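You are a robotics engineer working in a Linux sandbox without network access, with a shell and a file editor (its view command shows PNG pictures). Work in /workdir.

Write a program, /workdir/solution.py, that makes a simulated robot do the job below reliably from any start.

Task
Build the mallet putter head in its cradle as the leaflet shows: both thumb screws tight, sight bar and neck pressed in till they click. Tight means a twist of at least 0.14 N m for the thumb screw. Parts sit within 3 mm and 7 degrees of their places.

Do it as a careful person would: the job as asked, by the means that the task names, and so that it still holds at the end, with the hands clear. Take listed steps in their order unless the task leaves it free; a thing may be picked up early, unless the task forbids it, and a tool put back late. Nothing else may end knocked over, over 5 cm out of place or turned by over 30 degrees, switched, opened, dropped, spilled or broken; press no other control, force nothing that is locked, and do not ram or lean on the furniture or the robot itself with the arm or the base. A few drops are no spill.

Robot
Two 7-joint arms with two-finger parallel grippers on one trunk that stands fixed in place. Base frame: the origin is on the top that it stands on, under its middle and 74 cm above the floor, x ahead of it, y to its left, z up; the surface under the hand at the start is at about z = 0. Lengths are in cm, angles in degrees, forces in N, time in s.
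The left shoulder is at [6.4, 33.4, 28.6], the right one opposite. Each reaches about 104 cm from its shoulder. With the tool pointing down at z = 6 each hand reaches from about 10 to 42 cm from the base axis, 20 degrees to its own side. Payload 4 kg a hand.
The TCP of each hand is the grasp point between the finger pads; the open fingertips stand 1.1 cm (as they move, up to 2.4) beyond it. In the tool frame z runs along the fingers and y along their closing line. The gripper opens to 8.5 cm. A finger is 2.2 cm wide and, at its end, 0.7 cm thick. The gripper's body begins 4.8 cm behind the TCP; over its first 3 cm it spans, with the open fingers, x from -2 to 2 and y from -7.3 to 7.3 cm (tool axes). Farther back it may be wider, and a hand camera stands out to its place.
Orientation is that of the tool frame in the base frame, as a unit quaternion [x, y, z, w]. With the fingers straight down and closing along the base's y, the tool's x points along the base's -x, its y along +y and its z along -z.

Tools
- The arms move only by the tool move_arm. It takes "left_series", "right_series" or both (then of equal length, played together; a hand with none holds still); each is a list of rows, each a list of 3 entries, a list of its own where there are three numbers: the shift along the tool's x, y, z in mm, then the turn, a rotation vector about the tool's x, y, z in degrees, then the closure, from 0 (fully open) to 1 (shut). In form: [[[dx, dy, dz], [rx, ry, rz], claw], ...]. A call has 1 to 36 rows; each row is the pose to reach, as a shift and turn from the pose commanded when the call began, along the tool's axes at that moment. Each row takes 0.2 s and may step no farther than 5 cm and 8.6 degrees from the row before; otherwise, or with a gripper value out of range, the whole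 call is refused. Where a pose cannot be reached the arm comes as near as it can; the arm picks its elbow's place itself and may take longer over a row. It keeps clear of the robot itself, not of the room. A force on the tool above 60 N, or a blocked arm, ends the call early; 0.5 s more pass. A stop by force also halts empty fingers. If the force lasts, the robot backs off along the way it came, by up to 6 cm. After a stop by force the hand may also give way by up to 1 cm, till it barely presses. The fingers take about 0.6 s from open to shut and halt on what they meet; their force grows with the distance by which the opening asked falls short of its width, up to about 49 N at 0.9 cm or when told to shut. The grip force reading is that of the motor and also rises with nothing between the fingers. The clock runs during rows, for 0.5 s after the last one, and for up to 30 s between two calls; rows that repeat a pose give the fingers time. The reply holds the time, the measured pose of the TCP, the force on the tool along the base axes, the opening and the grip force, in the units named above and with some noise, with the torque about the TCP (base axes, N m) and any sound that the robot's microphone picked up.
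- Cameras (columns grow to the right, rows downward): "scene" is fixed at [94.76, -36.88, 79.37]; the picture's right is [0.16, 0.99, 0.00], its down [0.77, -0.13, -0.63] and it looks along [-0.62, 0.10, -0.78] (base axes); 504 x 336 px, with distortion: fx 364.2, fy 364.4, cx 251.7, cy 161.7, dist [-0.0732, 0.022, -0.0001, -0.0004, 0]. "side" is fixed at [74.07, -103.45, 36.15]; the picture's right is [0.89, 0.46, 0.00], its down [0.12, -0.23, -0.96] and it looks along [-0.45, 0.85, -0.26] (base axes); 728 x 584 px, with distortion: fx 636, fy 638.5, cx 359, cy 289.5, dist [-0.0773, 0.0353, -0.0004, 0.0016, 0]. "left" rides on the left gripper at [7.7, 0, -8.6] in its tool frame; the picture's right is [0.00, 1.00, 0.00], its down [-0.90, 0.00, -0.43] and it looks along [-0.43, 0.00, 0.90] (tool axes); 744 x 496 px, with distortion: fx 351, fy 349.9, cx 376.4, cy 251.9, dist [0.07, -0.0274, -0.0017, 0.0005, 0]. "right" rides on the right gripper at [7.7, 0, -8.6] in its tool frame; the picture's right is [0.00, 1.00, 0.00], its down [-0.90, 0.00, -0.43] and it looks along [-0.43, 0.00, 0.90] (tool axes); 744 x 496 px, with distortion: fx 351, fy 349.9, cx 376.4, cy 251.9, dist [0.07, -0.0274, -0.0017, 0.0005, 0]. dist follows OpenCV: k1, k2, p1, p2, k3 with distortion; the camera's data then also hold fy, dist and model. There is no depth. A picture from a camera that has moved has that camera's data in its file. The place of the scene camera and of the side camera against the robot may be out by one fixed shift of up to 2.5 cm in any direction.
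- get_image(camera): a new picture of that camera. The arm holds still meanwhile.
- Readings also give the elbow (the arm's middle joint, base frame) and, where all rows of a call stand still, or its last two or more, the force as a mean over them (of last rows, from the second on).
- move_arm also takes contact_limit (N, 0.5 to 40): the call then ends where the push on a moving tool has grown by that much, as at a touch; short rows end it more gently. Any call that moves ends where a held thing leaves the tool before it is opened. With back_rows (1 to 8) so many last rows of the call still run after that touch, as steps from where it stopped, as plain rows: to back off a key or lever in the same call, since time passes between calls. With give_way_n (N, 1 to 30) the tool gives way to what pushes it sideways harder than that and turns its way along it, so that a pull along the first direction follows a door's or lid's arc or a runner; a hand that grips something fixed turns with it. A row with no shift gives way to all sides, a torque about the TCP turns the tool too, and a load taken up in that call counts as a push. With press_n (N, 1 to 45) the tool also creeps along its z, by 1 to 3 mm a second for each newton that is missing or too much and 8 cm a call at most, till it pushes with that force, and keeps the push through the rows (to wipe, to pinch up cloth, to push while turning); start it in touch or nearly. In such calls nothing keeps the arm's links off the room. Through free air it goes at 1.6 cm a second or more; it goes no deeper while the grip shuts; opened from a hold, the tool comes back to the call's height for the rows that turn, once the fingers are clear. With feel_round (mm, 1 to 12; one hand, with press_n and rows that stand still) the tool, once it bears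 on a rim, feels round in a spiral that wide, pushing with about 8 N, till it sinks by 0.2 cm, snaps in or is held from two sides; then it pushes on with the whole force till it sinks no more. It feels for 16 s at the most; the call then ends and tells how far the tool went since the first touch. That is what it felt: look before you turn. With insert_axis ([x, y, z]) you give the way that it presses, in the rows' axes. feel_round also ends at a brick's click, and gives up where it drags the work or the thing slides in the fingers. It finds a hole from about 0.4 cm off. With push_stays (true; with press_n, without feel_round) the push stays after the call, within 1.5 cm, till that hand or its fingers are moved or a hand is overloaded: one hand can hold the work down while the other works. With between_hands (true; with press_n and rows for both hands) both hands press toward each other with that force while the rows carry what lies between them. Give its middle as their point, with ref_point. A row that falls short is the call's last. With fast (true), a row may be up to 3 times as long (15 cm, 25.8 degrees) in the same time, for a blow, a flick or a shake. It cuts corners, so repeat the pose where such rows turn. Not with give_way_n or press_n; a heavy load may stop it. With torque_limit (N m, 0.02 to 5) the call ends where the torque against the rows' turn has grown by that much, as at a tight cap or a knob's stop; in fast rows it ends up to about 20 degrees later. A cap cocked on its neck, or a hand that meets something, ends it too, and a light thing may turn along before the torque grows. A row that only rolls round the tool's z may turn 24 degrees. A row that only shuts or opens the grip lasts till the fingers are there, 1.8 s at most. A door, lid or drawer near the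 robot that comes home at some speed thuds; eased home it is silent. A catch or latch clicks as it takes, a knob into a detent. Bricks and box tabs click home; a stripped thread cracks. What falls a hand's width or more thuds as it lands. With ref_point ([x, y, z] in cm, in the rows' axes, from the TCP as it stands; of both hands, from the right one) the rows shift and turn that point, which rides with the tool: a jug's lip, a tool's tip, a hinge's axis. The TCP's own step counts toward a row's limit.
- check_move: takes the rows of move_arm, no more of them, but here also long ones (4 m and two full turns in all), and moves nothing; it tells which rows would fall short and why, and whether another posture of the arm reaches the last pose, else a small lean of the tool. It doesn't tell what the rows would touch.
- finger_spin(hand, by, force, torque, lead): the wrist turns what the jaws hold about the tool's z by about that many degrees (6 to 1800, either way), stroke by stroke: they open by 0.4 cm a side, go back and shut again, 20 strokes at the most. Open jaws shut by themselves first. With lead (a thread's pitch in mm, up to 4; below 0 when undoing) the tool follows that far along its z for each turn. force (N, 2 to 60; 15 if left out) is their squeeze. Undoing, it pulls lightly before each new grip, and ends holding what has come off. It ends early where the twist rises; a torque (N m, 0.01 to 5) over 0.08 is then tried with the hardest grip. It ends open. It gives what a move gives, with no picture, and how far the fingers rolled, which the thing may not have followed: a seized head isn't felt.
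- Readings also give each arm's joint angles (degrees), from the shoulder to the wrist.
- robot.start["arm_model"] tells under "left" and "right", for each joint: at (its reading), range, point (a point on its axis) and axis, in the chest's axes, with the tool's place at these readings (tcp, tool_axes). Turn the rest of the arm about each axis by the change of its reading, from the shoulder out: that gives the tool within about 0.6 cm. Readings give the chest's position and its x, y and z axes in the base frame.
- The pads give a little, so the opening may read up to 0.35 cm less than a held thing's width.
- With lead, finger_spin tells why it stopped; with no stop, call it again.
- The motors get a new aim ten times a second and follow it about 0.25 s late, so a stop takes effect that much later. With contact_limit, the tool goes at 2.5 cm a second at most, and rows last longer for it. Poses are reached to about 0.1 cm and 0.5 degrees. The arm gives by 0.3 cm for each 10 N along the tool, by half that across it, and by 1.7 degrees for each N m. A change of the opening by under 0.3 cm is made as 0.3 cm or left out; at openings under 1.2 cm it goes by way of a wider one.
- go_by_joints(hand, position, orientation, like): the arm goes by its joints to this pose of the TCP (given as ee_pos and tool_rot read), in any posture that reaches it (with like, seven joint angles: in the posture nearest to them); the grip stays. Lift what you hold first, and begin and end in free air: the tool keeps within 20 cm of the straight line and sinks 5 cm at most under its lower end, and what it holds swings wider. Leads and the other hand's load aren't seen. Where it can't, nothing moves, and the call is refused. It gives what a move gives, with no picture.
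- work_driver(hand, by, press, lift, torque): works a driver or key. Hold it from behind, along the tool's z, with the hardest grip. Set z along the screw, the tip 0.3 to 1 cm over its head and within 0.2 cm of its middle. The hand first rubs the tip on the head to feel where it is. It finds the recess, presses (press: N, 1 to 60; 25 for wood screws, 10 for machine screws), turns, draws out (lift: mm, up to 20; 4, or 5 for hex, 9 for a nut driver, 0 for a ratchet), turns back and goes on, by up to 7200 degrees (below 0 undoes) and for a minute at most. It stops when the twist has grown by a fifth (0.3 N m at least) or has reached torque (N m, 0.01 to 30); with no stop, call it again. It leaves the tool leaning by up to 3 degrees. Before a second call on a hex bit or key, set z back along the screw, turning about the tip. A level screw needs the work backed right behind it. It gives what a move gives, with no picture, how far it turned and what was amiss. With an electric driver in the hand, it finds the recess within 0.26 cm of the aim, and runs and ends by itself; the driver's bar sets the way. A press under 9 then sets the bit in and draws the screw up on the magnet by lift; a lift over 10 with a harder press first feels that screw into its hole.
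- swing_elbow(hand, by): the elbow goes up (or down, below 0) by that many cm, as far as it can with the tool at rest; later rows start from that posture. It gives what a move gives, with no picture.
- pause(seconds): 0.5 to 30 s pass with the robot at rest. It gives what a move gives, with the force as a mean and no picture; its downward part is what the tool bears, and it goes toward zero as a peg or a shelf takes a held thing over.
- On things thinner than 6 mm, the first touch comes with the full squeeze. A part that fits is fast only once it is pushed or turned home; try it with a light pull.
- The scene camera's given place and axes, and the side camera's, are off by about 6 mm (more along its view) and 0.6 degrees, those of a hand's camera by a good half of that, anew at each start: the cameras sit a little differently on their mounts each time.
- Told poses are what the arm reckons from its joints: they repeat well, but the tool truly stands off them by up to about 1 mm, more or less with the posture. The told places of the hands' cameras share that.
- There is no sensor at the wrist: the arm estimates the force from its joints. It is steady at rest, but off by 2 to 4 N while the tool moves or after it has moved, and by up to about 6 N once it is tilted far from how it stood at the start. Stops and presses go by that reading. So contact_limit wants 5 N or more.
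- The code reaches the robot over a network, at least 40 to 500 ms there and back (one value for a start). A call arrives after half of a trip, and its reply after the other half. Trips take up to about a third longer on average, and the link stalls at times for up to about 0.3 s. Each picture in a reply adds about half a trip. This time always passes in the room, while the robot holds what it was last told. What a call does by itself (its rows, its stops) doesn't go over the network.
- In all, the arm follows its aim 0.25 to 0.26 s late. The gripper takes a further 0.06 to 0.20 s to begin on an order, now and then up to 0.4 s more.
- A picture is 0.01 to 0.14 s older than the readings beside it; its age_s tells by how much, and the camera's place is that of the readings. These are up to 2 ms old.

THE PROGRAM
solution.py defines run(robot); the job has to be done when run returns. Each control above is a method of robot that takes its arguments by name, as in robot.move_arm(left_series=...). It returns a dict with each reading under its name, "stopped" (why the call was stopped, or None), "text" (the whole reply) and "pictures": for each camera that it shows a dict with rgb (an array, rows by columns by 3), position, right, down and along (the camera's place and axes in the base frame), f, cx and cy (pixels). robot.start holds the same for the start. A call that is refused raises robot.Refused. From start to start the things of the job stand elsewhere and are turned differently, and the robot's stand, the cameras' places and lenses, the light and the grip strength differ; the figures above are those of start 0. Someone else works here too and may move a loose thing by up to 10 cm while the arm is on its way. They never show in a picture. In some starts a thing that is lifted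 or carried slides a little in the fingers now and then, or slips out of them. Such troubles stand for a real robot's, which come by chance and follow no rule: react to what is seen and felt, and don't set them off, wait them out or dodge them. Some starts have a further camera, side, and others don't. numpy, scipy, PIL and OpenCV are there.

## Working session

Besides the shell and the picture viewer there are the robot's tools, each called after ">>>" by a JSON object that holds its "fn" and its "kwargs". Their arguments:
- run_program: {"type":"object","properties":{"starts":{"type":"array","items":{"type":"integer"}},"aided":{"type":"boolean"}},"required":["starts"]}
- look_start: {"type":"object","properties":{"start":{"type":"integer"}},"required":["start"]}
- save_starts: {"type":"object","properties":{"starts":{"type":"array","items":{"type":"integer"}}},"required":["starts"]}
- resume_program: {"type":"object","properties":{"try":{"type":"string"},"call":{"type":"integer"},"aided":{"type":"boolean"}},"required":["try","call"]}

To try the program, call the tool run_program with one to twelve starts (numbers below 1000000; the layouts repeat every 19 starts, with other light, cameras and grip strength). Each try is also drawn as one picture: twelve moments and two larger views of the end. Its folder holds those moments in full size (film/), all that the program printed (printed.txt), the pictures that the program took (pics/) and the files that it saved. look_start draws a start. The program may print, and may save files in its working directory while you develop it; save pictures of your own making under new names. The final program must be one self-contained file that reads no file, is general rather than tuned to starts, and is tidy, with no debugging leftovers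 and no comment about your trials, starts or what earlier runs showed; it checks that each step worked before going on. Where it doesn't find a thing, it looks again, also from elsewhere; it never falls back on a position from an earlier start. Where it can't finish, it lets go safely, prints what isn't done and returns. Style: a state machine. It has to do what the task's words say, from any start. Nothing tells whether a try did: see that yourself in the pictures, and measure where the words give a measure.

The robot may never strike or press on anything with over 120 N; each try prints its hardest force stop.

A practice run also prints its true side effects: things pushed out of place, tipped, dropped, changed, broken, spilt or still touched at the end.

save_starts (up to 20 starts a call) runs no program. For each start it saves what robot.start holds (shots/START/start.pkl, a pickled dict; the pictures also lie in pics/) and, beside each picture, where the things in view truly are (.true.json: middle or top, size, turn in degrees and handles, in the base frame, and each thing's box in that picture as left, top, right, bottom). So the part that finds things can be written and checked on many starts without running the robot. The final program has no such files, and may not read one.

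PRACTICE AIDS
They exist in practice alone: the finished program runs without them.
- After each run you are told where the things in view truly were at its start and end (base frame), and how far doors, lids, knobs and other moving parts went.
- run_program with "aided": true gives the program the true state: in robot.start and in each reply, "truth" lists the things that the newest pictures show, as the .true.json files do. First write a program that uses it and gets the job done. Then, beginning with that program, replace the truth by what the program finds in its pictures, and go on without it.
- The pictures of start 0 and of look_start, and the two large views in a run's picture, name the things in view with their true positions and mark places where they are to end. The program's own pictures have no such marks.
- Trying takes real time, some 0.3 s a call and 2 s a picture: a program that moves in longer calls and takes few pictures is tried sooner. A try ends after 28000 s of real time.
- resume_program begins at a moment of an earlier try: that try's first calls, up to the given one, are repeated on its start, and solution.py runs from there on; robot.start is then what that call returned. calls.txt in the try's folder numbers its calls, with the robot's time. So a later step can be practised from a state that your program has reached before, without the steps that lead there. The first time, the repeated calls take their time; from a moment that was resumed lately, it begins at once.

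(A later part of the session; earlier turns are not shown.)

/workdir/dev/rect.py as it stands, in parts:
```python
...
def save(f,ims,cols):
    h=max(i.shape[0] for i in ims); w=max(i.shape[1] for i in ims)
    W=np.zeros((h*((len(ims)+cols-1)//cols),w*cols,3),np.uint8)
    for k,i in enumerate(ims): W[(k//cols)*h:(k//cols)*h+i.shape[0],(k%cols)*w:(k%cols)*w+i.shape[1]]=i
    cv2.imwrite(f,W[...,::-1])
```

```bash
cd /workdir; cat src/00_head.py src/20_models.py
```

```text
"""Builds the mallet putter head in its cradle.

Lengths are in cm, angles in degrees, forces in N.  A pose is a 4 x 4 matrix.  The frames of the
cradle and of all parts have x along the putter's face, y towards its back and z up, with z = 0
at the underside.

Every thing is known as a solid model.  It is found in the pictures of the hand cameras by its
colours and then measured by its edges.  Grips and ways are planned against these models, and a
state machine works through the steps of the leaflet, checking each before it goes on.
"""
import functools
import itertools

import cv2
import numpy as np
from scipy.optimize import linprog
from scipy.sparse.csgraph import dijkstra
from scipy.spatial.transform import Rotation



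# ------------------------------------------------------------------------------------------------
# The things of the job
# ------------------------------------------------------------------------------------------------

class Pinch:
    """Where the pads may meet a part.  point: the middle between the two patches that they may
    touch; patch: half its width and height; axis: that of the part along which the jaws shut;
    width: that of the part there."""

    def __init__(self, point, patch, axis, width, cost=0.0):
        facing = {"x": turn(z=90), "y": turn(), "z": turn(x=90)}[axis]
        self.frame, self.patch = shift(*point) @ facing, patch
        self.width, self.cost = width, cost


class Kind:
    """A sort of thing.  colour: of the faces that point up.  rests: how it can lie on a flat top,
    the usual way first; it may be put down in the first few (stands).  tumbles: how it can lie in a
    hollow or over an edge.  spins: the turns that leave it looking the same.  sink: how deep the
    fingers set it into its seat."""

    def __init__(self, name, solid, colour, rests=(np.eye(4),), spins=(0,), pinches=(), sink=0.0,
                 stands=1):
        self.name, self.solid, self.colour = name, solid, colour
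        self.pinches, self.sink, self.stands = pinches, sink, stands
        self.spins = np.array([turn(z=spin) for spin in spins])
        self.round, self.grey = len(spins) > 4, colour in ("steel", "white", "ivory")
        self.rests = [self.landed(rest) for rest in rests]
        self.tumbles = [self.landed(turn(y=tilt) @ turn(z=spin)) for tilt in range(24, 180, 22)
                        for spin in self.yaws(np.eye(4), 30)]
        points = solid.edges()[0][:, 0]
        points = points[np.unique(np.round(points / 0.6), axis=0, return_index=True)[1]]
        self.balls = np.c_[points, np.zeros(len(points))]
        self.size = np.ptp(apply(self.rests[0], solid.corners), axis=0)

    def landed(self, pose):
        """The pose, shifted so that the thing touches the ground and has its middle over the origin."""
        corners, centre = apply(pose, self.solid.corners), apply(pose, self.solid.centre)
        return shift(-centre[0], -centre[1], -corners[:, 2].min()) @ pose

    def yaws(self, rest, step):
        """The turns worth telling apart when it lies like this."""
        if abs(rest[2, 2]) < 0.99:
            return range(0, 360, step)
        return [0] if self.round else range(0, 360 // len(self.spins), step)

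    def alike(self, pose, model):
        """Of the poses that look like the pose, the one that is turned most like the model."""
        if self.round:
            turned = swung(model, 2, pose[:3, 2])
            return pose_of(turned[:3, :3], pose[:3, 3])
        return min(pose @ self.spins, key=lambda other: difference(other, model)[1])

    def mismatch(self, pose, model):
        """Distance and angle between two poses, as far as they show."""
        middle = shift(*self.solid.centre)
        return difference(self.alike(pose, model) @ middle, model @ middle)


FRONT_POCKETS = ((-4.1, -1.8), (4.1, -1.8))
REAR_POCKETS = ((-3.1, 2.8), (3.1, 2.8))
SCREW_HOLES = ((-3.3, 0.5), (3.3, 0.5))
SOCKET = (4.0, -3.7)
HOLLOW = (0, 0.4, 1.0)
BLOCK_SOCKET = (4.5, 3.9)
BLOCK_SLOT = (-5.0, 4.05)
BLOCK_HOLES = ((-6.0, -4.15), (-1.0, -4.15))
ALL_ROUND = range(0, 360, 15)


def keyed_square(half, x=0.0, y=0.0):
    return np.array([(1, -1), (1, 1), (-0.35, 1), (-1, 0.35), (-1, -1)]) * half + (x, y)


def weight_kind(name, colour):
    return Kind(name, Solid([rod(0.9, 0, 1.35), rod(0.61, 1.35, 2.15)], step=0.18), colour,
                (np.eye(4), turn(y=90), turn(y=180)), ALL_ROUND,
                [Pinch((0, 0, 1.8), (0.05, 0.35), "y", 1.22),
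                 Pinch((0, 0, 0.9), (0.05, 0.45), "y", 1.8),
                 Pinch((0, 0, 0.25), (0.05, 0.25), "y", 1.8, 2.5),
                 Pinch((0, 0, 1.075), (0.4, 0.4), "z", 2.15, 1.0)], sink=1.4, stands=2)


CRADLE = Kind("cradle", Solid(
    [box(-7.19, 7.19, -6.68, 6.68, 0, 1.6, 0.8), box(-9.33, 9.33, -1.66, 0.67, 0, 0.45)]
    + [rod(0.46, 0.45, 0.8, x, -0.45) for x in (-8.43, 8.43)],
    [Prism(dee(5.7, -5.2, -1.3, 5.2, 2.8), 0.8, 1.6)]), "black")
CRADLE_RIM = [(x, y, 1.6) for t in np.linspace(-6, 6, 9) for x, y in ((t, 6), (t, -6), (6.5, t), (-6.5, t))]

LEAFLET = Kind("leaflet", Solid(
    [Prism([(-9.65, 0), (9.65, 0), (4.2, 26.5)], -21, 21, turn(y=90) @ turn(z=90))], step=1.0), "white")

BLOCK = Kind("parts block", Solid(
    [box(-9.5, 9.5, -6.5, 6.5, 0, 1.4, 0.3)],
    [box(-0.57, 0.57, -0.57, 0.57, 0.2, 1.4, frame=shift(*BLOCK_SOCKET)),
     box(-2.78, 2.78, -0.29, 0.29, 0.2, 1.4, frame=shift(*BLOCK_SLOT))]
    + [rod(0.33, 0.2, 1.4, *place) for place in BLOCK_HOLES]), "wood")

REST = Kind("crown rest", Solid(
    [box(-6.2, 6.2, 3.1, 4.1, 0, 1), box(-6.2, 6.2, -4.1, -3.1, 0, 1), box(-0.5, 0.5, -3.5, 3.5, 0, 0.6)]),
    "wood", spins=(0, 180))

BODY = Kind("mallet body", Solid(
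    [Prism(dee(5.6, -4.42, -1.3, 5.1, 2.8), 0, 1.8), box(-5.6, 5.6, -5.1, -4.42, 0, 2.6, 0.2)],
    [box(-2.77, 2.77, -4.95, -4.39, 0.4, 2.6), box(-2.42, 2.42, -5.1, -4.95, 0.4, 2.6),
     box(-2.3, 2.3, -6, -3.5, 1.82, 3),
     box(-1.2, 1.2, -1.9, 2.7, 0.4, 1.8, 0.3), Prism(keyed_square(0.55, *SOCKET), 0.4, 1.8)]
    + [rod(0.95, 0.4, 1.8, *place) for place in FRONT_POCKETS + REAR_POCKETS]
    + [rod(0.325, 0.5, 1.8, *place) for place in SCREW_HOLES]), "steel",
    pinches=[Pinch((x, -0.2, 1.2), (1, 0.6), "x", 4.4) for x in (-3.4, 3.4)], sink=0.8)

CROWN = Kind("crown plate", Solid(
    [Prism(dee(5.6, -4.32, -1.3, 5.08, 2.8), 0, 0.8)],
    [box(-1.51, 1.51, -2.21, 3.01, 0, 0.8, 0.15), box(3.41, 4.6, -4.4, -3.1, 0, 0.8)]
    + [rod(0.75, 0, 0.8, *place) for place in FRONT_POCKETS + REAR_POCKETS]
    + [rod(0.38, 0, 0.8, *place) for place in SCREW_HOLES]), "blue",
    pinches=[Pinch((x, -0.5, 0.45), (1, 0.35), "x", 4.09) for x in (-3.555, 3.555)]
    + [Pinch((0, 4.045, 0.45), (1, 0.35), "y", 2.07, 1.0)])

INSERT = Kind("face insert", Solid(
    [Prism([(2.7, 2.2), (-2.7, 2.2), *rectangle(-2.7, 2.7, 0, 2.2, 0.12)[8:]], -0.24, 0.24, turn(x=90))],
    step=0.1), "ivory", (np.eye(4), turn(x=90)), (0, 180),
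    [Pinch((0, 0, 1.8), (1, 0.4), "y", 0.48), Pinch((0, 0, 1.7), (0.24, 0.5), "x", 5.4, 1.0)], sink=1.4)

BRASS = weight_kind("brass weight", "brass")

RED = weight_kind("red weight", "red")

SCREW = Kind("thumb screw", Solid([rod(0.3, 0, 1.1), rod(0.99, 1.1, 2.05)], step=0.18), "steel",
             (np.eye(4), turn(y=90), turn(y=180), turn(y=57.5), turn(y=119)), ALL_ROUND,
             [Pinch((0, 0, 1.6), (0.05, 0.45), "y", 2.0), Pinch((0, 0, 0.55), (0.05, 0.5), "y", 0.6, 0.3)],
             sink=0.8, stands=2)

BAR = Kind("sight bar", Solid([box(-1.45, 1.45, -2.55, 2.55, 0, 1, 0.1)],
                              [box(-0.1, 0.1, -2.42, 2.42, 0.97, 1)], step=0.18), "white",
           (np.eye(4), turn(y=90), turn(y=180)), (0, 180),
           [Pinch((0, 0, 0.6), (1, 0.4), "x", 2.9), Pinch((0, 0, 0.6), (1, 0.4), "y", 5.1)],
           sink=0.4, stands=2)

HOSEL = shift(-0.09, -1.31, 5.0) @ turn(y=20)
NECK = Kind("putter neck", Solid(
    [Prism(keyed_square(0.5), 0, 1.8), box(-0.66, 0.66, -0.67, 0.67, 1.8, 4.8),
     box(-0.66, 0.66, -1.97, 0.67, 4.23, 5.21), rod(0.6, 0, 3.1, frame=HOSEL)],
    [rod(0.46, 3.07, 3.1, frame=HOSEL)], step=0.18), "steel",
    (turn(y=-90), turn(x=-90), turn(y=81), turn(x=70.7)),
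    pinches=[Pinch((0, -0.65, 4.7), (0.64, 0.5), "y", 2.7),
             Pinch((0, 0, 4.5), (0.6, 0.7), "x", 1.4, 1.0),
             Pinch((0, -1.7, 4.6), (0.25, 0.35), "x", 1.4, 1.5),
             Pinch((0, 0, 2.9), (0.6, 1.0), "y", 1.4, 0.7),
             Pinch((0.64, -1.31, 7.0), (0.1, 0.8), "y", 1.22, 2.0)], sink=1.8)

STOCK = {CRADLE: 1, BLOCK: 1, BODY: 1, CROWN: 1, REST: 1, BRASS: 2, RED: 2, BAR: 1, NECK: 1, SCREW: 2,
         INSERT: 1}
CARRIERS = [CRADLE, BLOCK, BODY, CROWN, REST]
LIKELY, CLEAR, SURE = 0.42, 0.57, 0.66
PATIENCE = 4
FIRM = (0.5, 0.5, 0.02, 0.02, 0.02, 12)
SHAKY = (0.3, 0.3, 0.03, 6, 6, 8)
LOOSE = (0.5, 0.5, 0.5, 8, 8, 12)
TUMBLED = (0.5, 0.5, 0.5, 15, 15, 15)

POLE = Solid([rod(4.9, 0, 8), box(-12, 7.5, -3.3, 3.3, 7.5, 11.5),
              rod(2.4, 0, 120, frame=shift(0.5, 0, 10) @ turn(y=-16))])
BASE_CLEARANCE = 5.9
ARM_BASE = Solid([rod(4.8, 0, 2.9), rod(BASE_CLEARANCE, 2.9, 14)])


class Thing:
    """matches: how well the points on its edges agreed with the pictures; colour: how well that did.
    scale: their pixels to the cm.  spread: how freely it was fitted; FIRM where it lies flat on
    something, SHAKY in a hole, LOOSE where it leans, and TUMBLED otherwise.  footing: how far it
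    seemed to float or be sunk.  placed: whether the robot itself has set it down there.  visits: how
    often the robot has gone for it without getting hold of it."""

    def __init__(self, kind, pose, spread=FIRM):
        self.kind, self.solid, self.pose, self.spread = kind, kind.solid, pose, spread
        self.matches, self.colour, self.scale, self.footing = np.zeros(1), 0.0, 0.0, 0.0
        self.seated = self.held = self.placed = False
        self.visits = 0

    def adopt(self, reading):
        self.pose, self.spread, self.footing = reading.pose, reading.spread, reading.footing
        self.matches, self.colour, self.scale = reading.matches, reading.colour, reading.scale

    @property
    def centre(self):
        return apply(self.pose, self.solid.centre)

    @property
    def edges(self):
        return self.matches.mean()

    @property
    def score(self):
        return np.sqrt(self.edges * max(self.colour, 0.0))

    @property
    def credit(self):
        """How far to believe in it: less than its score if seen from afar, or often gone for in vain."""
        return 1.0 if self.seated else self.score - 0.09 * (self.scale < 10) - 0.25 * (self.visits >= PATIENCE)

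    @property
    def usual(self):
        """Whether it lies the usual way up."""
        return angle_between(self.pose[2, :3], self.kind.rests[0][2, :3]) < 35

    @property
    def merit(self):
        """For choosing between readings of one picture: how many edges it explains, how well edges
        and colour agree, and doubts about its footing, a lean, and unusual ways of lying seen from afar."""
        doubt = 0.5 * np.clip(self.footing - 0.12, 0, 0.25) + (0 if self.usual else 0.6 / max(self.scale, 1))
        if self.spread in (LOOSE, TUMBLED):
            doubt += 0.02 if self.kind is CROWN else 0.04
        return np.log(np.maximum([len(self.matches), self.edges, self.colour], 0.05)) @ (0.35, 0.45, 0.25) - doubt

    def height(self, places):
        """How high it stands at the places (x, y); -inf beside it."""
        back = inverse(self.pose)
        starts = apply(back, lifted(places, 20.0))
        return 20 - self.solid.hit(starts, np.tile(-back[:3, 2], (len(starts), 1)))

    def gap(self, other):
        """How far it is from another thing; below zero where they cut into each other."""
        return min(a.solid.distance(apply(inverse(a.pose) @ b.pose, points)).min()
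                   for a, b in ((self, other), (other, self))
                   for points in [np.vstack([b.solid.centre, b.solid.edges()[0][:, 0]])])

    def overlaps(self, other, margin=-0.2):
        return self.gap(other) < margin
```

```bash
cd /workdir; cat src/60_plan.py
```

```text
# ------------------------------------------------------------------------------------------------
# Planning grips and transfers
# ------------------------------------------------------------------------------------------------

FINGER_MARGIN = 0.12
DROP = 0.3
LEAST_SLACK, MOST_SLACK = 0.8, 2.0
STEEPEST = 67.0
TRAVEL_HEIGHT = 5.0
STOP_COST = 3.0
DRAG_LENGTH = 4.0


class Grip:
    """The pose of the tool in the frame of a part that it holds."""

    def __init__(self, pose, width, cost):
        self.pose, self.width, self.cost = pose, width, cost


@functools.lru_cache(maxsize=None)
def grips_of(kind):
    """For each pinch and slant, the grips that hold best and keep the fingers off the floor as the
    part is taken in any one way of lying and is set down in any other, or into its seat.  A round
    part may also be taken out of a hole upside down."""
    rests = [rest[2] for rest in kind.rests]
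    holes = np.array([(0, 0, 1, -kind.sink), (0, 0, -1, kind.size[2] - kind.sink)])
    sources = rests + list(holes[:1 + kind.round])
    floors = sources + [rest + (0, 0, 0, DROP - 0.01) for rest in rests[:kind.stands] if len(rests) > 1]
    sides, depths = np.array(list(itertools.product(np.linspace(-0.9, 0.9, 19),
                                                    np.linspace(-0.2, 1.3, 31)))).T

    def inside(points):
        """How far points lie within the outline of the pads, for each place of these."""
        return np.minimum(1.1 - np.abs(points[:, 0] - sides[:, None]), depths[:, None] - points[:, 2])

    grips = []
    for pinch, slant in itertools.product(kind.pinches, range(-180, 180, 15)):
        aim = pinch.frame @ DOWN @ turn(y=slant)
        facing = [k for k, floor in enumerate(floors) if abs(floor[:3] @ aim[:3, 1]) < 0.1
                  and angle_between(floor[:3], -aim[:3, 2]) < STEEPEST]
        if not facing:
            continue
        patch = np.array(list(itertools.product(np.linspace(-1, 1, 9), [0], np.linspace(-1, 1, 15))))
        cover = inside(apply(inverse(aim) @ pinch.frame, patch * (pinch.patch[0], 0, pinch.patch[1])))
        costs = pinch.cost + 3 * (1 - np.clip(cover / 0.4, 0, 1).mean(1)) + 0.15 * np.abs(sides) + 0.1 * depths
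        edges = apply(inverse(aim), kind.solid.edges()[0][:, 0])
        beside = edges[np.abs(np.abs(edges[:, 1]) - pinch.width / 2 - 0.4) < 0.32]
        usable = (cover.max(1) > 0.2) & (inside(beside).max(1, initial=-1) < -0.04)
        tools = np.array([aim @ shift(side, 0, depth - tip_reach(pinch.width))
                          for side, depth in zip(sides, depths)])
        shut, ajar = (carried(tools, hand_balls(pinch.width + slack)) for slack in (0.12, LEAST_SLACK))
        for balls, margin in ((shut, 0.02), (ajar, 0.1)):
            gaps = kind.solid.distance(balls[usable, :, :3]) - balls[usable, :, 3]
            usable[usable] = gaps.min(1) > margin
        above = {k: usable & ((shut[..., :3] @ floors[k][:3] + floors[k][3] - shut[..., 3]).min(1) > FINGER_MARGIN)
                 for k in facing}
        best = {np.argmin(np.where(above[a] & above[b], costs, np.inf))
                for a, b in itertools.product(facing, facing) if a < len(sources) and (above[a] & above[b]).any()}
        grips += [Grip(tools[k] @ turn(z=flip), pinch.width, costs[k]) for k in best for flip in (0, 180)]
    return grips


def drop_for(tools, width):
    """How far hands at these poses have to rise for their fingers to keep off the mat."""
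    balls = carried(tools, hand_balls(width))
    return np.maximum(FINGER_MARGIN - (balls[..., 2] - balls[..., 3]).min(1), 0)


def unlikeness(these, those):
    """For each pair of poses, from 0 where they are turned alike to 4 where half a turn apart."""
    return 3 - np.einsum("aij,bij->ab", these[:, :3, :3], those[:, :3, :3])


def hover_of(tool):
    return raised(tool @ shift(z=-3), 3)


def lift_of(scene, tool, width):
    """Where a hand goes first with what it has taken: up, and away from an arm's base close by."""
    balls = hand_balls(width)
    fingers = apply(tool, balls[balls[:, 3] == 0, :3])
    base = min(scene.bases, key=lambda base: np.linalg.norm(base - tool[:3, 3]))
    missing = BASE_CLEARANCE + 0.3 - np.linalg.norm((fingers - base)[:, :2], axis=1).min()
    return shift(*max(missing, 0) * unit((tool[:3, 3] - base)[:2]), 3) @ tool


def free_spots(scene, thing):
    """Places on the bare mat with room for the thing and the hand, and their costs."""
    room = scene.room(thing) - np.hypot(*thing.kind.size[:2]) / 2
    reach, home, way = ([np.linalg.norm(TABLE - point[:2], axis=-1) for point in points]
                        for points in (scene.bases, [scene.first(CRADLE).centre], [thing.centre]))
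    costs = (0.4 * np.clip(5 - room, 0, None) + 0.01 * (home[0] + way[0])
             + 0.02 * np.abs(np.array(reach) - 40).min(0))
    costs[(room < 1.5) | (np.min(reach, axis=0) < 20) | (scene.depth(lifted(TABLE, 0.0)) > 14)] = np.inf
    spots = []
    while len(spots) < 10 and np.isfinite(costs.min()):
        best = np.unravel_index(np.argmin(costs), costs.shape)
        spots.append((costs[best], TABLE[best]))
        costs[np.linalg.norm(TABLE - TABLE[best], axis=-1) < 9] = np.inf
    return spots


class Stand:
    """A pose at which a part is taken or left.  rim: the height of the surface that it sinks into
    there, or is set on.  tools (spin, grip): the poses of a hand that holds it there.
    costs (arm, spin, grip): how much each of these is to be avoided.  landing: the stand for a hand
    that brings the part, where that differs; it may let go of the part just over the mat."""

    def __init__(self, pose, rim, tools, costs):
        self.pose, self.rim, self.tools, self.costs = pose, rim, tools, costs
        self.landing = None

    def rule_out(self, arm, tool, angle=10):
        turned = 3 - np.einsum("sgij,ij->sg", self.tools[..., :3, :3], tool[:3, :3])
        near = np.linalg.norm(self.tools[..., :3, 3] - tool[:3, 3], axis=-1) < 1.5
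        self.costs[arm][near & (turned < np.radians(angle) ** 2)] = np.inf


class Transfer:
    """One carrying of a thing by an arm, from one pose of the tool to another.  The goal is the
    thing's pose at its end."""

    def __init__(self, arm, thing, grip, pick, place, goal, rim):
        self.arm, self.thing, self.grip = arm, thing, grip
        self.pick, self.place, self.goal, self.rim = pick, place, goal, rim
        self.to_seat = self.back = False

    def turn_back(self):
        self.place, self.goal = self.pick, self.pick @ inverse(self.grip.pose)
        self.rim -= self.depth()
        self.to_seat, self.back = False, True

    def balls(self):
        """What the hand and its load take up."""
        load = carried(inverse(self.grip.pose), self.thing.kind.balls)[0]
        return np.vstack([hand_balls(self.grip.width), load])

    def depth(self):
        """How far the thing sinks in at its goal."""
        return self.rim - apply(self.goal, self.thing.solid.corners)[:, 2].min()

    def above_goal(self):
        return raised(self.place, self.depth() + (3.0 if self.thing.kind in CARRIERS else 2.0))


class Planner:
    """Plans the moving of one thing, with the arm that is not at work taken as parked."""

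    def __init__(self, scene, arms, thing, banned=(), ignore=()):
        """banned: arms and poses with which a hold has failed."""
        self.scene, self.arms, self.thing, self.banned = scene, arms, thing, banned
        self.ignore, self.grips = [thing, *ignore], grips_of(thing.kind)
        self.routers = [Router(scene, arm, other.parked_balls) for arm, other in zip(arms, arms[::-1])]
        self.bases = np.vstack([arm.parked_balls[:6] for arm in arms])
        self.reached, self.carries = {}, {}

    def stand(self, pose, rim=0.0, care=1.0, drop=0.0):
        """care: how much a leaning hand is to be avoided there.  drop: how far the part may fall."""
        kind = self.thing.kind
        if kind.round and 20 < tilt_of(pose) < 160:
            pose = pose @ turn(z=np.degrees(np.arctan2(pose[2, 1], pose[2, 0])))
        tools = (pose @ kind.spins)[:, None] @ np.array([grip.pose for grip in self.grips])
        leans, slopes = lean_of(tools), np.abs(tools[..., 2, 1])
        costs = np.where((leans < STEEPEST) & (slopes < (0.2 if kind.round else 0.6)),
                         care * ((leans / 45) ** 2 + leans / 60), np.inf)
        strains = np.array([arm.chain.strain(tools.reshape(-1, 4, 4)).reshape(costs.shape)
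                            for arm in self.arms])
        costs[np.isinf(strains.min(0))] = np.inf
        for width in {grip.width for grip in self.grips}:
            chosen = np.isfinite(costs) & [grip.width == width for grip in self.grips]
            if drop and chosen.any():
                falls = np.minimum(drop_for(tools[chosen], width), drop)
                tools[chosen, 2, 3] += falls
                costs[chosen] += falls
            for slack, lift in ((0.0, 0.0), (LEAST_SLACK, 0.0), (1.5, 0.5)):
                chosen &= np.isfinite(costs)
                if chosen.any():
                    balls = carried(shift(z=lift) @ tools[chosen], hand_balls(width + slack))
                    gaps = self.scene.gap(balls, self.ignore)
                    if lift:
                        crowding = np.clip(3.5 - ball_gap(balls, self.bases), 0, None)
                        costs[chosen] += 2 * np.clip(0.6 - gaps, 0, 1) + crowding
                    else:
                        costs[chosen] += np.where(gaps > 0.03, 0, np.inf)
        stand = Stand(pose, rim, tools, costs + strains)
        for arm, tool in self.banned:
            stand.rule_out(self.arms.index(arm), tool, 20)
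        return stand

    def stops(self):
        """Stands at which the thing can be left for a new grip."""
        kind, stands = self.thing.kind, []
        present = max(range(len(kind.rests)), key=lambda k: kind.rests[k][2, :3] @ self.thing.pose[2, :3])
        for cost, spot in free_spots(self.scene, self.thing):
            for rest in (kind.rests[k] for k in sorted({*range(kind.stands), present})):
                for yaw in kind.yaws(rest, 45):
                    stands.append(self.stand(flat(*spot, 0, yaw) @ rest))
                    stands[-1].landing = self.stand(stands[-1].pose, drop=DROP)
                    stands[-1].landing.costs += STOP_COST + cost
        block = self.scene.first(BLOCK)
        for berth in NECK_BERTHS if block and kind is NECK else ():
            stands.append(self.stand(block.pose @ berth, block.pose[2, 3] + 1.4))
            stands[-1].landing = self.stand(stands[-1].pose, stands[-1].rim)
            stands[-1].landing.costs += STOP_COST
        return [stand for stand in stands if np.isfinite(stand.costs).any()]

    def can_enter(self, tool, grip, slack):
        """Whether jaws that are so much wider than the thing get round it, and off it again."""
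        balls = carried(line(hover_of(tool), tool, 1.0), hand_balls(grip.width + slack))
        own = self.thing.solid.distance(apply(grip.pose @ inverse(tool), balls[..., :3])) - balls[..., 3]
        return min(self.scene.gap(balls, self.ignore).min(), own.min()) > 0.03 * slack / LEAST_SLACK

    def reach(self, a, tool, grip):
        """The joint angles with which the empty hand gets to a hold and lifts from it, or None."""
        key = a, grip, tool.round(3).tobytes()
        if key not in self.reached:
            arm, router, ajar = self.arms[a], self.routers[a], hand_balls(grip.width + LEAST_SLACK)
            way = (any(self.can_enter(tool, grip, slack) for slack in (LEAST_SLACK, MOST_SLACK))
                   and router.route(arm.joints, arm.tool, hover_of(tool), ajar, self.ignore, TRAVEL_HEIGHT))
            ending = line(hover_of(tool), tool, 2.0) + [lift_of(self.scene, tool, grip.width)]
            self.reached[key] = router.straight(way[1], ending, self.ignore) if way else None
        return self.reached[key]

    def can_carry(self, a, transfer):
        key = a, transfer.pick.round(3).tobytes(), transfer.place.round(3).tobytes()
        if key not in self.carries:
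            router, joints = self.routers[a], self.reach(a, transfer.pick, transfer.grip)
            way = router.route(joints, lift_of(self.scene, transfer.pick, transfer.grip.width),
                               transfer.above_goal(), transfer.balls(), self.ignore, TRAVEL_HEIGHT)
            ending = [transfer.place] + line(transfer.place, hover_of(transfer.place), 2.0)
            self.carries[key] = bool(way) and router.straight(way[1], ending, self.ignore) is not None
        return self.carries[key]

    def link(self, source, target, a, g):
        """The transfer between two stands by that arm and grip.  If it does not work out, the
        costs of the stands are raised, and it gives None."""
        picks, places = source.tools[:, g], target.tools[:, g]
        costs = source.costs[a, :, g, None] + target.costs[a, :, g] + 0.1 * unlikeness(picks, places)
        i, j = np.unravel_index(np.argmin(costs), costs.shape)
        for stand, tool in ((source, picks[i]), (target, places[j])):
            if self.reach(a, tool, self.grips[g]) is None:
                stand.rule_out(a, tool)
                return None
        transfer = Transfer(self.arms[a], self.thing, self.grips[g], picks[i], places[j],
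                            target.pose @ self.thing.kind.spins[j], target.rim)
        if self.can_carry(a, transfer):
            return transfer
        source.costs[a, i, g] += 0.3
        target.costs[a, j, g] += 2.0
        return None

    def search(self, stands, endings, limit):
        """The transfers of the cheapest chain from the first stand on that stands the test.
        endings: what it costs to end at each stand."""
        efforts = np.add.outer([0.4 * arm.parked for arm in self.arms], [grip.cost + 0.01 for grip in self.grips])
        landings = [stand.landing or stand for stand in stands]
        for _ in range(200):
            picks = np.array([stand.costs.min(1) + efforts for stand in stands], np.float32)
            places = np.array([stand.costs.min(1) for stand in landings], np.float32)
            links = np.array([(pick + places).min((1, 2)) for pick in picks])
            costs, before = dijkstra(links, indices=0, return_predecessors=True)
            chain = [np.argmin(costs + endings)]
            if not (costs + endings)[chain[0]] < limit:
                break
            self.cost = (costs + endings)[chain[0]]
            while chain[0]:
                chain.insert(0, before[chain[0]])
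            transfers = [self.link(stands[s], landings[t],
                                   *np.unravel_index(np.argmin(picks[s] + places[t]), efforts.shape))
                         for s, t in zip(chain, chain[1:])]
            if all(transfers):
                return transfers
        return []

    def plan(self, seat=None, rim=0.0):
        """The transfers that bring the thing to its seat, or with no seat out of the way."""
        stands = [self.stand(self.thing.pose)]
        if np.isinf(stands[0].costs).all():
            return []
        if seat is None:
            stands += [stand for stand in self.stops() if difference(stand.pose, self.thing.pose)[0] > 5]
            usual = self.thing.kind.rests[0][2, :3]
            endings = [np.inf] + [angle_between(stand.pose[2, :3], usual) / 30 for stand in stands[1:]]
            return self.search(stands, endings, np.inf)
        stands.append(self.stand(seat, rim, 2.0))
        transfers = self.search(stands, [np.inf, 0], STOP_COST + 2.5)
        if not transfers:
            stands += self.stops()
            transfers = self.search(stands, [np.inf, 0] + [np.inf] * (len(stands) - 2), 40)
        if transfers:
            transfers[-1].to_seat = True
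        return transfers


def way_out(scene, thing):
    """The shift along the table that gives a hemmed-in thing the most room."""
    points = apply(thing.pose, thing.kind.balls[:, :3])
    bumpers = lifted(lifted(points[:, :2], points[:, 2].min() + 3.1), 3.0)

    def room(pull):
        balls = carried([shift(*share * pull) for share in (0.25, 0.5, 1)], bumpers).reshape(-1, 1, 4)
        return (np.minimum(scene.gap(balls, [thing]), 0).mean()
                - 0.003 * np.linalg.norm(thing.centre + pull - scene.first(CRADLE).centre))

    return shift(*max((turn(z=way)[:3, 0] * DRAG_LENGTH for way in range(0, 360, 20)), key=room))


def touches(scene, thing, pull):
    """Tool poses at which the tips of the shut jaws rest on the thing's top, with room for the pull."""
    offsets = thing.solid.radius * np.array(list(itertools.product(np.linspace(-1, 1, 25), repeat=2)))
    heights = thing.height(thing.centre[:2] + offsets)
    best = np.argmax(heights - 0.1 * np.linalg.norm(offsets, axis=1))
    top, shut, tools = np.r_[thing.centre[:2] + offsets[best], heights[best]], hand_balls(0.0), []
    for yaw, lean in itertools.product(range(0, 360, 20), range(-40, 41, 20)):
        tool = shift(*top) @ turn(z=yaw) @ turn(y=lean) @ DOWN @ shift(0.9 * np.sign(lean), 0, -tip_reach(0))
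        if scene.gap(carried([tool, pull @ tool, hover_of(pull @ tool)], shut), [thing]).min() > 0.1:
            tools.append(tool)
    return np.reshape(tools, (-1, 4, 4))


def viewpoints(scene, arm, point, distance, like, eyes):
    """Costs and tool poses from which the arm's camera sees the point well, the handiest first.
    like: a pose to keep near.  eyes: places from which it has been looked at already."""
    aim = DOWN @ shift(*-apply(MOUNT, distance * unit((0, -0.06, 1))))
    leans = [(0, 0)] + list(itertools.product((18, 33), range(0, 360, 45)))
    tools = np.array([shift(*point) @ turn(z=way) @ turn(y=lean) @ turn(z=yaw - way) @ aim
                      for lean, way in leans for yaw in range(0, 360, 20)])
    costs = arm.chain.strain(tools) + lean_of(tools) / 12 + 0.15 * unlikeness(like[None], tools)[0]
    for eye in eyes:
        costs += 3 * np.exp(-(((tools @ MOUNT)[:, :3, 3] - eye) ** 2).sum(1) / (0.5 * distance) ** 2)
    costs[scene.gap(carried(tools, hand_balls(FULL_OPENING))) < 1.5] = np.inf
    return [(costs[k], tools[k]) for k in np.argsort(costs)[:25] if np.isfinite(costs[k])]
```

```bash
cd /workdir; awk '/^CHOOSE/{n++} n==2||n==3' runs/036_start59/trace.txt | cut -c1-200 | head -50; ls runs/007_start5 | head -40
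```

```text
CHOOSE t=93
LOCATE t=93
   #57 pic
    true [ [14.5, -12.7, 1.3] tilt 0 err [ 0.03  0.05 -0.08]
    mallet body [14.53 -12.65 -0.08|y-121.0 t0.0] 0.83/0.95 s14 
PLAN t=98
    left w4.4 seat=True cost 1.7 n1 pick [ 44. -77.   3.   0.  -0.  46.] place [ 55. -64.   4.   0.  -0.  64.] [30.50 -19.99 0.76|y-90.0 t0.0]
APPROACH t=98
   #63 pic
PICK t=105
   #64 move_arm {'contact_limit': 15} z5.14 F [0.2, -0.4, -0.4] o 6.44  
   #65 move_arm {'contact_limit': 10} z3.03 F [0.2, 0.6, 0.1] o 6.44  
   #68 pic
   fit fit mallet body 0.79 (-0.02 +0.01 -0.01|-0.1 +0.1 -0.1)
CARRY t=114
ALIGN t=116
   #73 pic
   follow n361 firm 260.5 slid 260.6 (-0.00 +0.00 +0.00|+0.0 +0.0 +0.0)
   fit anchor cradle 0.71 (-0.06 +0.03 -0.07|+0.0 -0.0 -0.0)
    place z 3.83
LOWER t=116
   #74 move_arm {'contact_limit': 10} z4.96 F [0.1, 1.2, -1.5] o 4.39  
   #78 move_arm {'contact_limit': 8} z3.81 F [0.0, 0.5, -0.4] o 4.39  
RELEASE t=123
CHECK t=126
   #83 pic
   fit anchor cradle 0.72 (+0.02 +0.02 +0.01|+0.0 -0.0 +0.1)
   seat mallet body 0.89/0.62 (+0.05 +0.04 -0.01|-0.0 -0.0 +0.3)
   bears 0.89
FASTEN t=127
   #86 pic
   fit anchor cradle 0.77 (-0.02 -0.00 -0.04|+0.0 -0.0 -0.1)
   fit anchor mallet body 0.86 (-0.00 -0.00 -0.00|+0.0 -0.0 +0.0)
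    target z 4.73
PRESS t=129
   #87 move_arm {'contact_limit': 10} z5.31 F [0.3, 0.5, 0.4] o 3.96  
   #91 move_arm {'contact_limit': 8} z4.78 F [-0.8, 0.1, 1.0] o 3.96  
CHECK t=137
   #97 pic
   fit anchor cradle 0.79 (+0.07 -0.04 +0.02|-0.0 +0.0 +0.0)
   fit anchor mallet body 0.83 (+0.01 +0.00 -0.00|+0.0 +0.0 -0.0)
   seat mallet body 0.83/0.87 (+0.05 +0.05 -0.01|-0.1 +0.0 +0.3)
   bears 0.84
>> Done: mallet body into the cradle
CHOOSE t=143
LOCATE t=143
   #104 pic
    true [ [32.4, -42.1, 1.3] tilt 0 err [-0.04  0.03 -0.03]
    face insert [32.36 -42.07 0.17|y-87.2 t0.0] 0.86/0.95 s18 
PLAN t=155
calls.txt
cradle_135_0.pkl
cradle_135_0.png
cradle_180_0.pkl
cradle_180_0.png
cradle_45_0.pkl
cradle_45_0.png
cradle_90_0.pkl
cradle_90_0.png
film.png
insert_141_0.pkl
insert_141_0.png
insert_231_0.pkl
insert_231_0.png
insert_51_-30.pkl
insert_51_-30.png
insert_51_0.pkl
insert_51_0.png
leaf_-11_-7.pkl
leaf_-11_-7.png
leaf_-11_4.pkl
leaf_-11_4.png
leaf_0_-7.pkl
leaf_0_-7.png
leaf_0_4.pkl
leaf_0_4.png
leaf_11_-7.pkl
leaf_11_-7.png
leaf_11_4.pkl
leaf_11_4.png
log.pk
neck_-129_0.pkl
neck_-129_0.png
neck_-39_-35.pkl
neck_-39_-35.png
neck_-39_0.pkl
neck_-39_0.png
neck_100_-35.pkl
neck_100_-35.png
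neck_100_0.pkl
```

```bash
cd /workdir; python3 -c "
from PIL import Image
ims=[Image.open('runs/007_start5/insert_%s.png'%n).crop((222,120,522,340)).resize((600,440),Image.LANCZOS) for n in ('51_0','231_0','51_-30','141_0')]
M=Image.new('RGB',(1200,880))
for i,m in enumerate(ims): M.paste(m,((i%2)*600,(i//2)*440))
M.save('tmp/x.png')"
```

```text
(no output)
```

View /workdir/tmp/x.png

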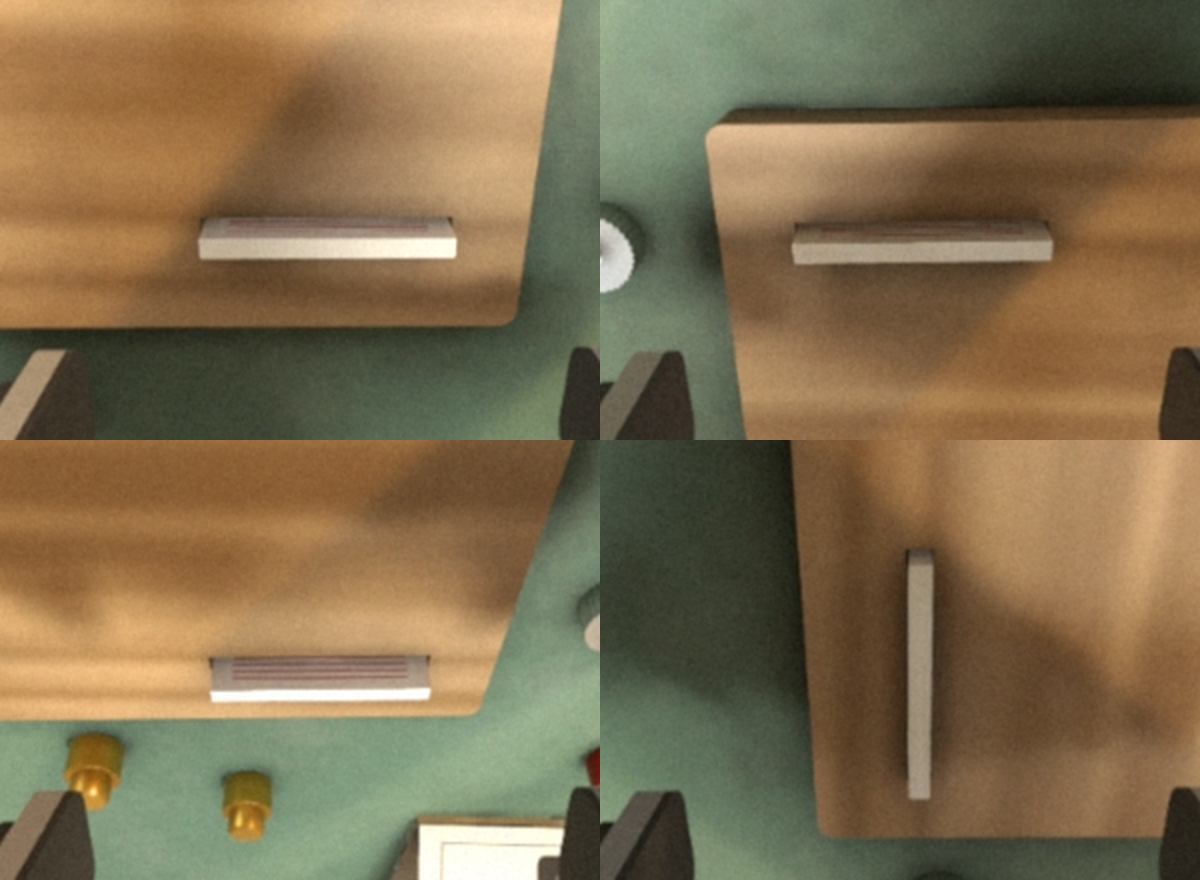

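```bash
cd /workdir; sed -n 1,300p src/40_find.py
```

```text
# ------------------------------------------------------------------------------------------------
# The scene: what stands where
# ------------------------------------------------------------------------------------------------

WORK_DEPTH = 38.0
WIDE_MARGIN, NARROW_MARGIN = 1.5, 0.3
CELL = 0.35
TABLE = np.stack(np.meshgrid(np.arange(-12, 82, CELL), np.arange(-72, 62, CELL)), -1)
NECK_BERTHS = [flat(*BLOCK_SOCKET, 0.2, yaw) for yaw in (0, 90, 180, 270)]
BERTHS = {INSERT: [shift(*BLOCK_SLOT, 0.2)],
          NECK: [berth @ shift(z=0.6) @ turn(*lean) @ shift(z=-0.6)
                 for berth in NECK_BERTHS for lean in ((0, 0), (5, 0), (4, 4))],
          SCREW: [shift(*place, 0.3) for place in BLOCK_HOLES]}
ASKEW = {INSERT: [shift(0, -4.67) @ turn(z=side) @ shift(2.77 - 2.2 / np.tan(np.radians(lean)), 0, 0.4)
                  @ turn(y=-lean) @ shift(2.7) for side in (0, 180) for lean in (26, 29, 33, 38, 45, 54, 65, 78, 90)],
         CROWN: [shift(z=2.2) @ turn(*lean) for lean in ((5, 0), (-5, 0), (0, 4), (0, -4))]}
LEANS = {BAR: ((0, 25), (0, -25), (15, 0), (-15, 0)), INSERT: ((0, 18), (0, -18))}


def sharpest(views, point, count):
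    """The views that show a point largest."""
    views = [view for view in views if view.shows(view.project(point))]
    return sorted(views, key=lambda view: np.linalg.norm(view.eye - point))[:count]


def blobs(image, size):
    return cv2.GaussianBlur(image, (0, 0), size) - cv2.GaussianBlur(image, (0, 0), 2 * size)


def fill_cells(cells, prisms, pose, value):
    for prism in prisms:
        outline = (apply(pose, prism.corners)[:, :2] - TABLE[0, 0]) / CELL
        cv2.fillConvexPoly(cells, cv2.convexHull(np.rint(outline).astype(np.int32)), value)


def distances_in(cells):
    """For each of the marked cells, how far it is to an unmarked one."""
    return CELL * cv2.distanceTransform(cells.astype(np.uint8), cv2.DIST_L2, 5)


class Scene:
    """The things on the table, as far as they are known.  phantoms: those that were not there
    when they were looked at again.  bases: where the arms stand on it.  margin: how far to keep
    from tall things."""

    def __init__(self):
        self.things, self.phantoms, self.bases, self.margin = [], [], [], WIDE_MARGIN
        self.table = np.zeros(TABLE.shape[:2], bool)
        self.mat = np.zeros(TABLE.shape[:2], np.float32)

    def all(self, kind):
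        return [thing for thing in self.things if thing.kind is kind]

    def first(self, kind):
        return next(iter(self.all(kind)), None)

    def missing(self):
        return [kind for kind, count in STOCK.items() if len(self.all(kind)) < count]

    def wanted(self, kind):
        """How many of the kind are still to be seen clearly."""
        return STOCK[kind] - sum(thing.credit > CLEAR for thing in self.all(kind))

    def lacks_parts(self):
        """Whether a part is missing, or is in doubt."""
        return (any(kind.pinches for kind in self.missing())
                or any(thing.visits >= PATIENCE and thing.credit < CLEAR for thing in self.loose()))

    def loose(self):
        return [thing for thing in self.things if thing.kind.pinches and not thing.seated]

    def forget(self, thing, scale):
        """Gives up a thing as false, along with dim readings there of up to that scale."""
        thing.scale = scale
        self.things.remove(thing)
        self.phantoms.append(thing)

    def refutes(self, reading):
        """Whether a reading cuts into an arm's base, or is dim and no better than one there that
        has proved false."""
        points = apply(reading.pose, reading.kind.balls[:, :3])
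        if any(ARM_BASE.add[0].distance(points - base).min() < -0.5 for base in self.bases):
            return True
        return any(phantom.kind is reading.kind and np.linalg.norm(phantom.centre - reading.centre) < 2
                   and reading.credit < CLEAR and reading.scale < 1.1 * phantom.scale
                   for phantom in self.phantoms)

    def around(self, thing, reach):
        return [other for other in self.things if other is not thing and other.kind is not LEAFLET
                and np.linalg.norm(other.centre - thing.centre)
                < other.solid.radius + thing.solid.radius + reach]

    def berths(self, kind):
        """The poses of a thing of this kind in the holes of the parts block."""
        return [block.pose @ berth for block in self.all(BLOCK) for berth in BERTHS.get(kind, ())]

    def in_block(self, thing):
        return any(difference(berth, thing.pose)[0] < 0.7 for berth in self.berths(thing.kind))

    def hollow_open(self):
        """Whether the body is in the cradle, and the sight bar does not yet cover its hollow."""
        seated = [thing.kind for thing in self.things if thing.seated]
        return BODY in seated and BAR not in seated

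    def in_hollow(self, thing):
        if thing.kind in CARRIERS or not self.hollow_open():
            return False
        return (np.abs(apply(inverse(self.first(BODY).pose), thing.centre) - HOLLOW) < (1.6, 2.7, 2.5)).all()

    def lies_plainly(self, thing):
        """Whether one picture is enough to tell how it lies."""
        on_mat = apply(thing.pose, thing.solid.corners)[:, 2].min() < 0.2 and thing.footing < 0.25
        return thing.spread is FIRM and (on_mat or thing.kind in CARRIERS) or self.in_block(thing)

    def depth(self, points):
        """How far points are behind the cradle, towards the wall."""
        cradle = self.first(CRADLE)
        return apply(inverse(cradle.pose), points)[..., 1] if cradle else np.zeros(points.shape[:-1])

    def height(self, places, kind):
        """How high the things that could carry one of this kind stand at the places (x, y)."""
        heights = np.zeros(places.shape[:-1])
        carriers = CARRIERS[:CARRIERS.index(kind) if kind in CARRIERS else None]
        for thing in self.things:
            if thing.seated or thing.kind in carriers and not thing.held:
                near = np.linalg.norm(places - thing.centre[:2], axis=-1) < thing.solid.radius
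                if near.any():
                    heights[near] = np.maximum(heights[near], thing.height(places[near]))
        return heights

    def gap(self, balls, ignore=()):
        """For each set of balls (pose, ball, 4), the least gap to the table and what is on it.
        Gaps over 2 count as 2.  The wall behind the leaflet counts as well."""
        centres, radii = balls[..., :3].reshape(-1, 3), balls[..., 3].reshape(-1)
        gaps = np.minimum(centres[:, 2] - radii, 2.0)
        solids = [(thing.solid, thing.pose, self.margin * (thing.kind is LEAFLET))
                  for thing in self.things if thing not in ignore]
        solids += [(POLE, np.eye(4), self.margin / 2)] + [(ARM_BASE, shift(*base), 0) for base in self.bases]
        for solid, pose, margin in solids:
            corners = apply(pose, solid.corners)
            near = np.flatnonzero(centres[:, 2] - radii < corners[:, 2].max() + 2 + margin)
            for axis in (0, 1):
                reach = radii[near] + 2 + margin
                near = near[(centres[near, axis] + reach > corners[:, axis].min())
                            & (centres[near, axis] - reach < corners[:, axis].max())]
            if len(near):
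                distance = solid.distance(apply(inverse(pose), centres[near]))
                gaps[near] = np.minimum(gaps[near], distance - radii[near] - margin)
        gaps = np.minimum(gaps, WORK_DEPTH - self.depth(centres) - radii)
        return gaps.reshape(balls.shape[:2]).min(1)

    def note_mat(self, views):
        """Keeps track of the cells where the bare mat shows.  The table is convex, and reaches as
        far as its mat has been seen."""
        votes = sum(sample(np.where(view.coloured("mat"), 1, -1).astype(np.float32) * view.clear,
                           view.project(lifted(TABLE, 0.0))) for view in views)
        self.mat = np.where(np.abs(votes) > 0.5, 0.6 * self.mat + votes, self.mat)
        cells = cv2.erode((votes > 0.5).astype(np.uint8), np.ones((7, 7), np.uint8)) | self.table
        if cells.any():
            self.table = cv2.fillConvexPoly(cells, cv2.convexHull(cv2.findNonZero(cells)), 1) > 0

    def room(self, but):
        """For each cell of the table, how far it is to anything but that thing and the bare mat."""
        bare = cv2.medianBlur((self.table & (self.mat >= 0)).astype(np.uint8), 5)
        fill_cells(bare, [rod(but.solid.radius + 1, 0, 1)], shift(*but.centre), 1)
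        fill_cells(bare, POLE.add[:2], np.eye(4), 0)
        for thing in self.things:
            if thing is not but:
                fill_cells(bare, thing.solid.add, thing.pose, 0)
        return distances_in(bare)

    def clutter(self):
        """For each cell of the table, how far it is to anything unknown that is too large to be a small part."""
        strange = (self.mat < 0).astype(np.uint8)
        for thing in self.things:
            fill_cells(strange, thing.solid.add, thing.pose, 0)
        return distances_in(distances_in(strange) < 2.8) - 2.8

    def evidence(self, view, colour, but=None):
        """For each pixel 1 if it has the colour, -1 if it has another, and 0 if that tells
        nothing.  What known things show of themselves never counts for the colour."""
        plain = np.where(view.coloured(colour), 1, -1).astype(np.float32)
        evidence = plain.copy()
        for thing in sorted(self.things, key=lambda thing: CARRIERS.index(thing.kind) if thing.kind in CARRIERS else 9):
            cover = view.silhouette(thing.solid, thing.pose)
            if thing is but or not cover.any():
                continue
            area = cv2.dilate(cover, np.ones((17, 17) if thing.kind is LEAFLET else (5, 5), np.uint8)) > 0
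            own = area & view.coloured(thing.kind.colour)
            if thing.kind is CRADLE:
                top = view.silhouette(Solid(CRADLE.solid.add[:1]), thing.pose) > 0
                grey, light = view.coloured("steel"), view.colours[1]
                evidence[area & grey & ~top] = 0
                evidence[top & grey & (light < view.typical_light(apply(thing.pose, CRADLE_RIM)) + 0.5)] = -1
            elif thing.kind is BODY and thing.seated and colour == "ivory":
                evidence[cover > 0] = view.warmth(cover > 0, view.scale(thing.centre))[cover > 0]
            elif thing.kind is BODY:
                evidence[own & (plain > 0)] = 0
            elif thing.kind in CARRIERS:
                evidence[cover > 0] = plain[cover > 0]
                evidence[own] = -1
            else:
                evidence[area if thing.kind is LEAFLET else own] = 0
        return evidence * view.clear


class Search:
    """Looks for things of one kind in some views; but: a known thing that is sought anew."""

    def __init__(self, scene, kind, views, but=None):
        self.scene, self.kind, self.views, self.but = scene, kind, views, but
        self.evidence = {view: scene.evidence(view, kind.colour, but) for view in views}

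    def places(self):
        """Where there is about the right amount of the kind's colour, likeliest first."""
        kind = self.kind
        points = lifted(TABLE, self.scene.height(TABLE, kind) + kind.size[2].clip(0, 2) * 0.6)
        total, weights = np.zeros(TABLE.shape[:2]), np.full(TABLE.shape[:2], 1e-9)
        for view, evidence in self.evidence.items():
            values = sample(evidence, view.project(points))
            weight = np.abs(values) * (40 / np.linalg.norm(points - view.eye, axis=-1)) ** 4
            total, weights = total + weight * (values > 0), weights + weight
        size = max(0.4 * kind.solid.radius, 0.7) / CELL
        footprint = np.zeros((101, 101), np.float32)
        for prism in kind.solid.add:
            outline = apply(kind.rests[0], prism.corners)[:, :2] / CELL + 50
            cv2.fillConvexPoly(footprint, cv2.convexHull(np.rint(outline).astype(np.int32)), 1)
        response = blobs((total / weights).astype(np.float32), size) / blobs(footprint, size).max()
        peaks = response >= cv2.dilate(response, np.ones((2 * int(size) + 1,) * 2, np.uint8))
        peaks &= (response > 0.25) & (weights > 0.1) & self.scene.table & (self.scene.depth(points) < 32)
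        if kind not in CARRIERS:
            peaks &= self.scene.clutter() > 1.5
        for base in self.scene.bases:
            peaks &= np.linalg.norm(TABLE - base[:2], axis=-1) > 6.5
        return TABLE[peaks][np.argsort(np.abs(np.log(response[peaks])))]

    def outline_match(self, pose, views, patches, place, cell):
        """How well the outline of the thing, shifted to its best place, matches the patches of
        colour that the views show round the place; and the pose so shifted.  Grey sides count
        for little, as they may mirror the mat."""
        height, total = apply(pose, self.kind.solid.centre)[2], 0
        for view, patch in zip(views, patches):
            whole, top = np.zeros((2, 45, 45), np.uint8)
            for prism in self.kind.solid.add:
                rays = apply(pose, prism.corners) - view.eye
                shadow = view.eye + rays * (height - view.eye[2]) / rays[:, 2:]
                outline = np.rint(16 * ((shadow[:, :2] - place) / cell + 22)).astype(np.int32)
                cv2.fillConvexPoly(whole, cv2.convexHull(outline), 1, shift=4)
                cv2.fillConvexPoly(top, cv2.convexHull(outline[rays[:, 2] >= np.median(rays[:, 2])]), 1, shift=4)
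            inside = top + 0.2 * whole if self.kind.grey else whole
            ring = cv2.dilate(whole, np.ones((5, 5), np.uint8)) - whole
            template = (inside / inside.sum() - ring / ring.sum()).astype(np.float32)
            total = total + cv2.matchTemplate(patch, template, cv2.TM_CCORR) / len(views) / 2
        _, score, _, best = cv2.minMaxLoc(total)
        return score, shift(*cell * (np.array(best) - 9)) @ pose

    def ground(self, place, share):
        """The heights of the ground round a place, within that share of the thing's radius."""
        steps = np.linspace(-share, share, 5) * self.kind.solid.radius
        return self.scene.height(place + np.stack(np.meshgrid(steps, steps), -1), self.kind).round(1)

    def outlines(self, place, rests, count):
        """The poses near a place whose outlines match the colour best; each of these ways of lying
        gets its turn before a second guess at another."""
        kind, cell = self.kind, self.kind.solid.radius / 13
        offsets = cell * np.stack(np.meshgrid(*[np.arange(-31, 32)] * 2), -1)
        levels = np.unique(np.quantile(self.ground(place, 0.615), (0.1, 0.6, 1), method="nearest"))
        views, ranked = sharpest(self.views, np.r_[place, 1.0], 2), []
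        for level, rest in itertools.product(levels if views else (), rests):
            points = lifted(place + offsets, level + apply(rest, kind.solid.centre)[2])
            patches = [sample(self.evidence[view], view.project(points)) for view in views]
            matches = [self.outline_match(flat(*place, level, yaw) @ rest, views, patches, place, cell)
                       for yaw in kind.yaws(rest, 12)]
            chosen = []
            for score, pose in sorted(matches, key=lambda match: -match[0]):
                if score > 0.3 and len(chosen) < 4 and all(kind.mismatch(pose, other)[1] > 25 for other in chosen):
                    ranked.append((score - 0.06 * len(chosen), pose))
                    chosen.append(pose)
        ranked.sort(key=lambda match: -match[0])
        return [pose for score, pose in ranked[:count] if score > ranked[0][0] - 0.3]

    def leaning(self, pose):
        """The pose, lowered on to whatever is under it so that its middle comes lowest."""
        centre = apply(pose, self.kind.solid.centre)
        points = apply(pose, self.kind.balls[:, :3]) - centre
        ground = self.scene.height(centre[:2] + 0.9 * points[:, :2], self.kind)
        height, slope_x, slope_y = linprog(
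            [1, 0, 0], -np.c_[np.ones(len(points)), points[:, :2]], points[:, 2] - ground,
            bounds=[(0, None), (-0.7, 0.7), (-0.7, 0.7)]).x
        lean = swung(shift(*centre[:2], height), 2, (-slope_x, -slope_y, 1))
        return lean @ shift(*-centre) @ pose

    def grounded(self, pose, eye):
        """The pose, moved along the line of sight till it touches what is under it."""
        centre = apply(pose, self.kind.solid.centre)
        points = apply(pose, np.vstack([self.kind.solid.corners, self.kind.balls[:, :3]]))
        ground = self.scene.height(0.1 * centre[:2] + 0.9 * points[:, :2], self.kind)
        return shift(*(centre - eye) * (points[:, 2] - ground).min() / (eye - centre)[2]) @ pose
```

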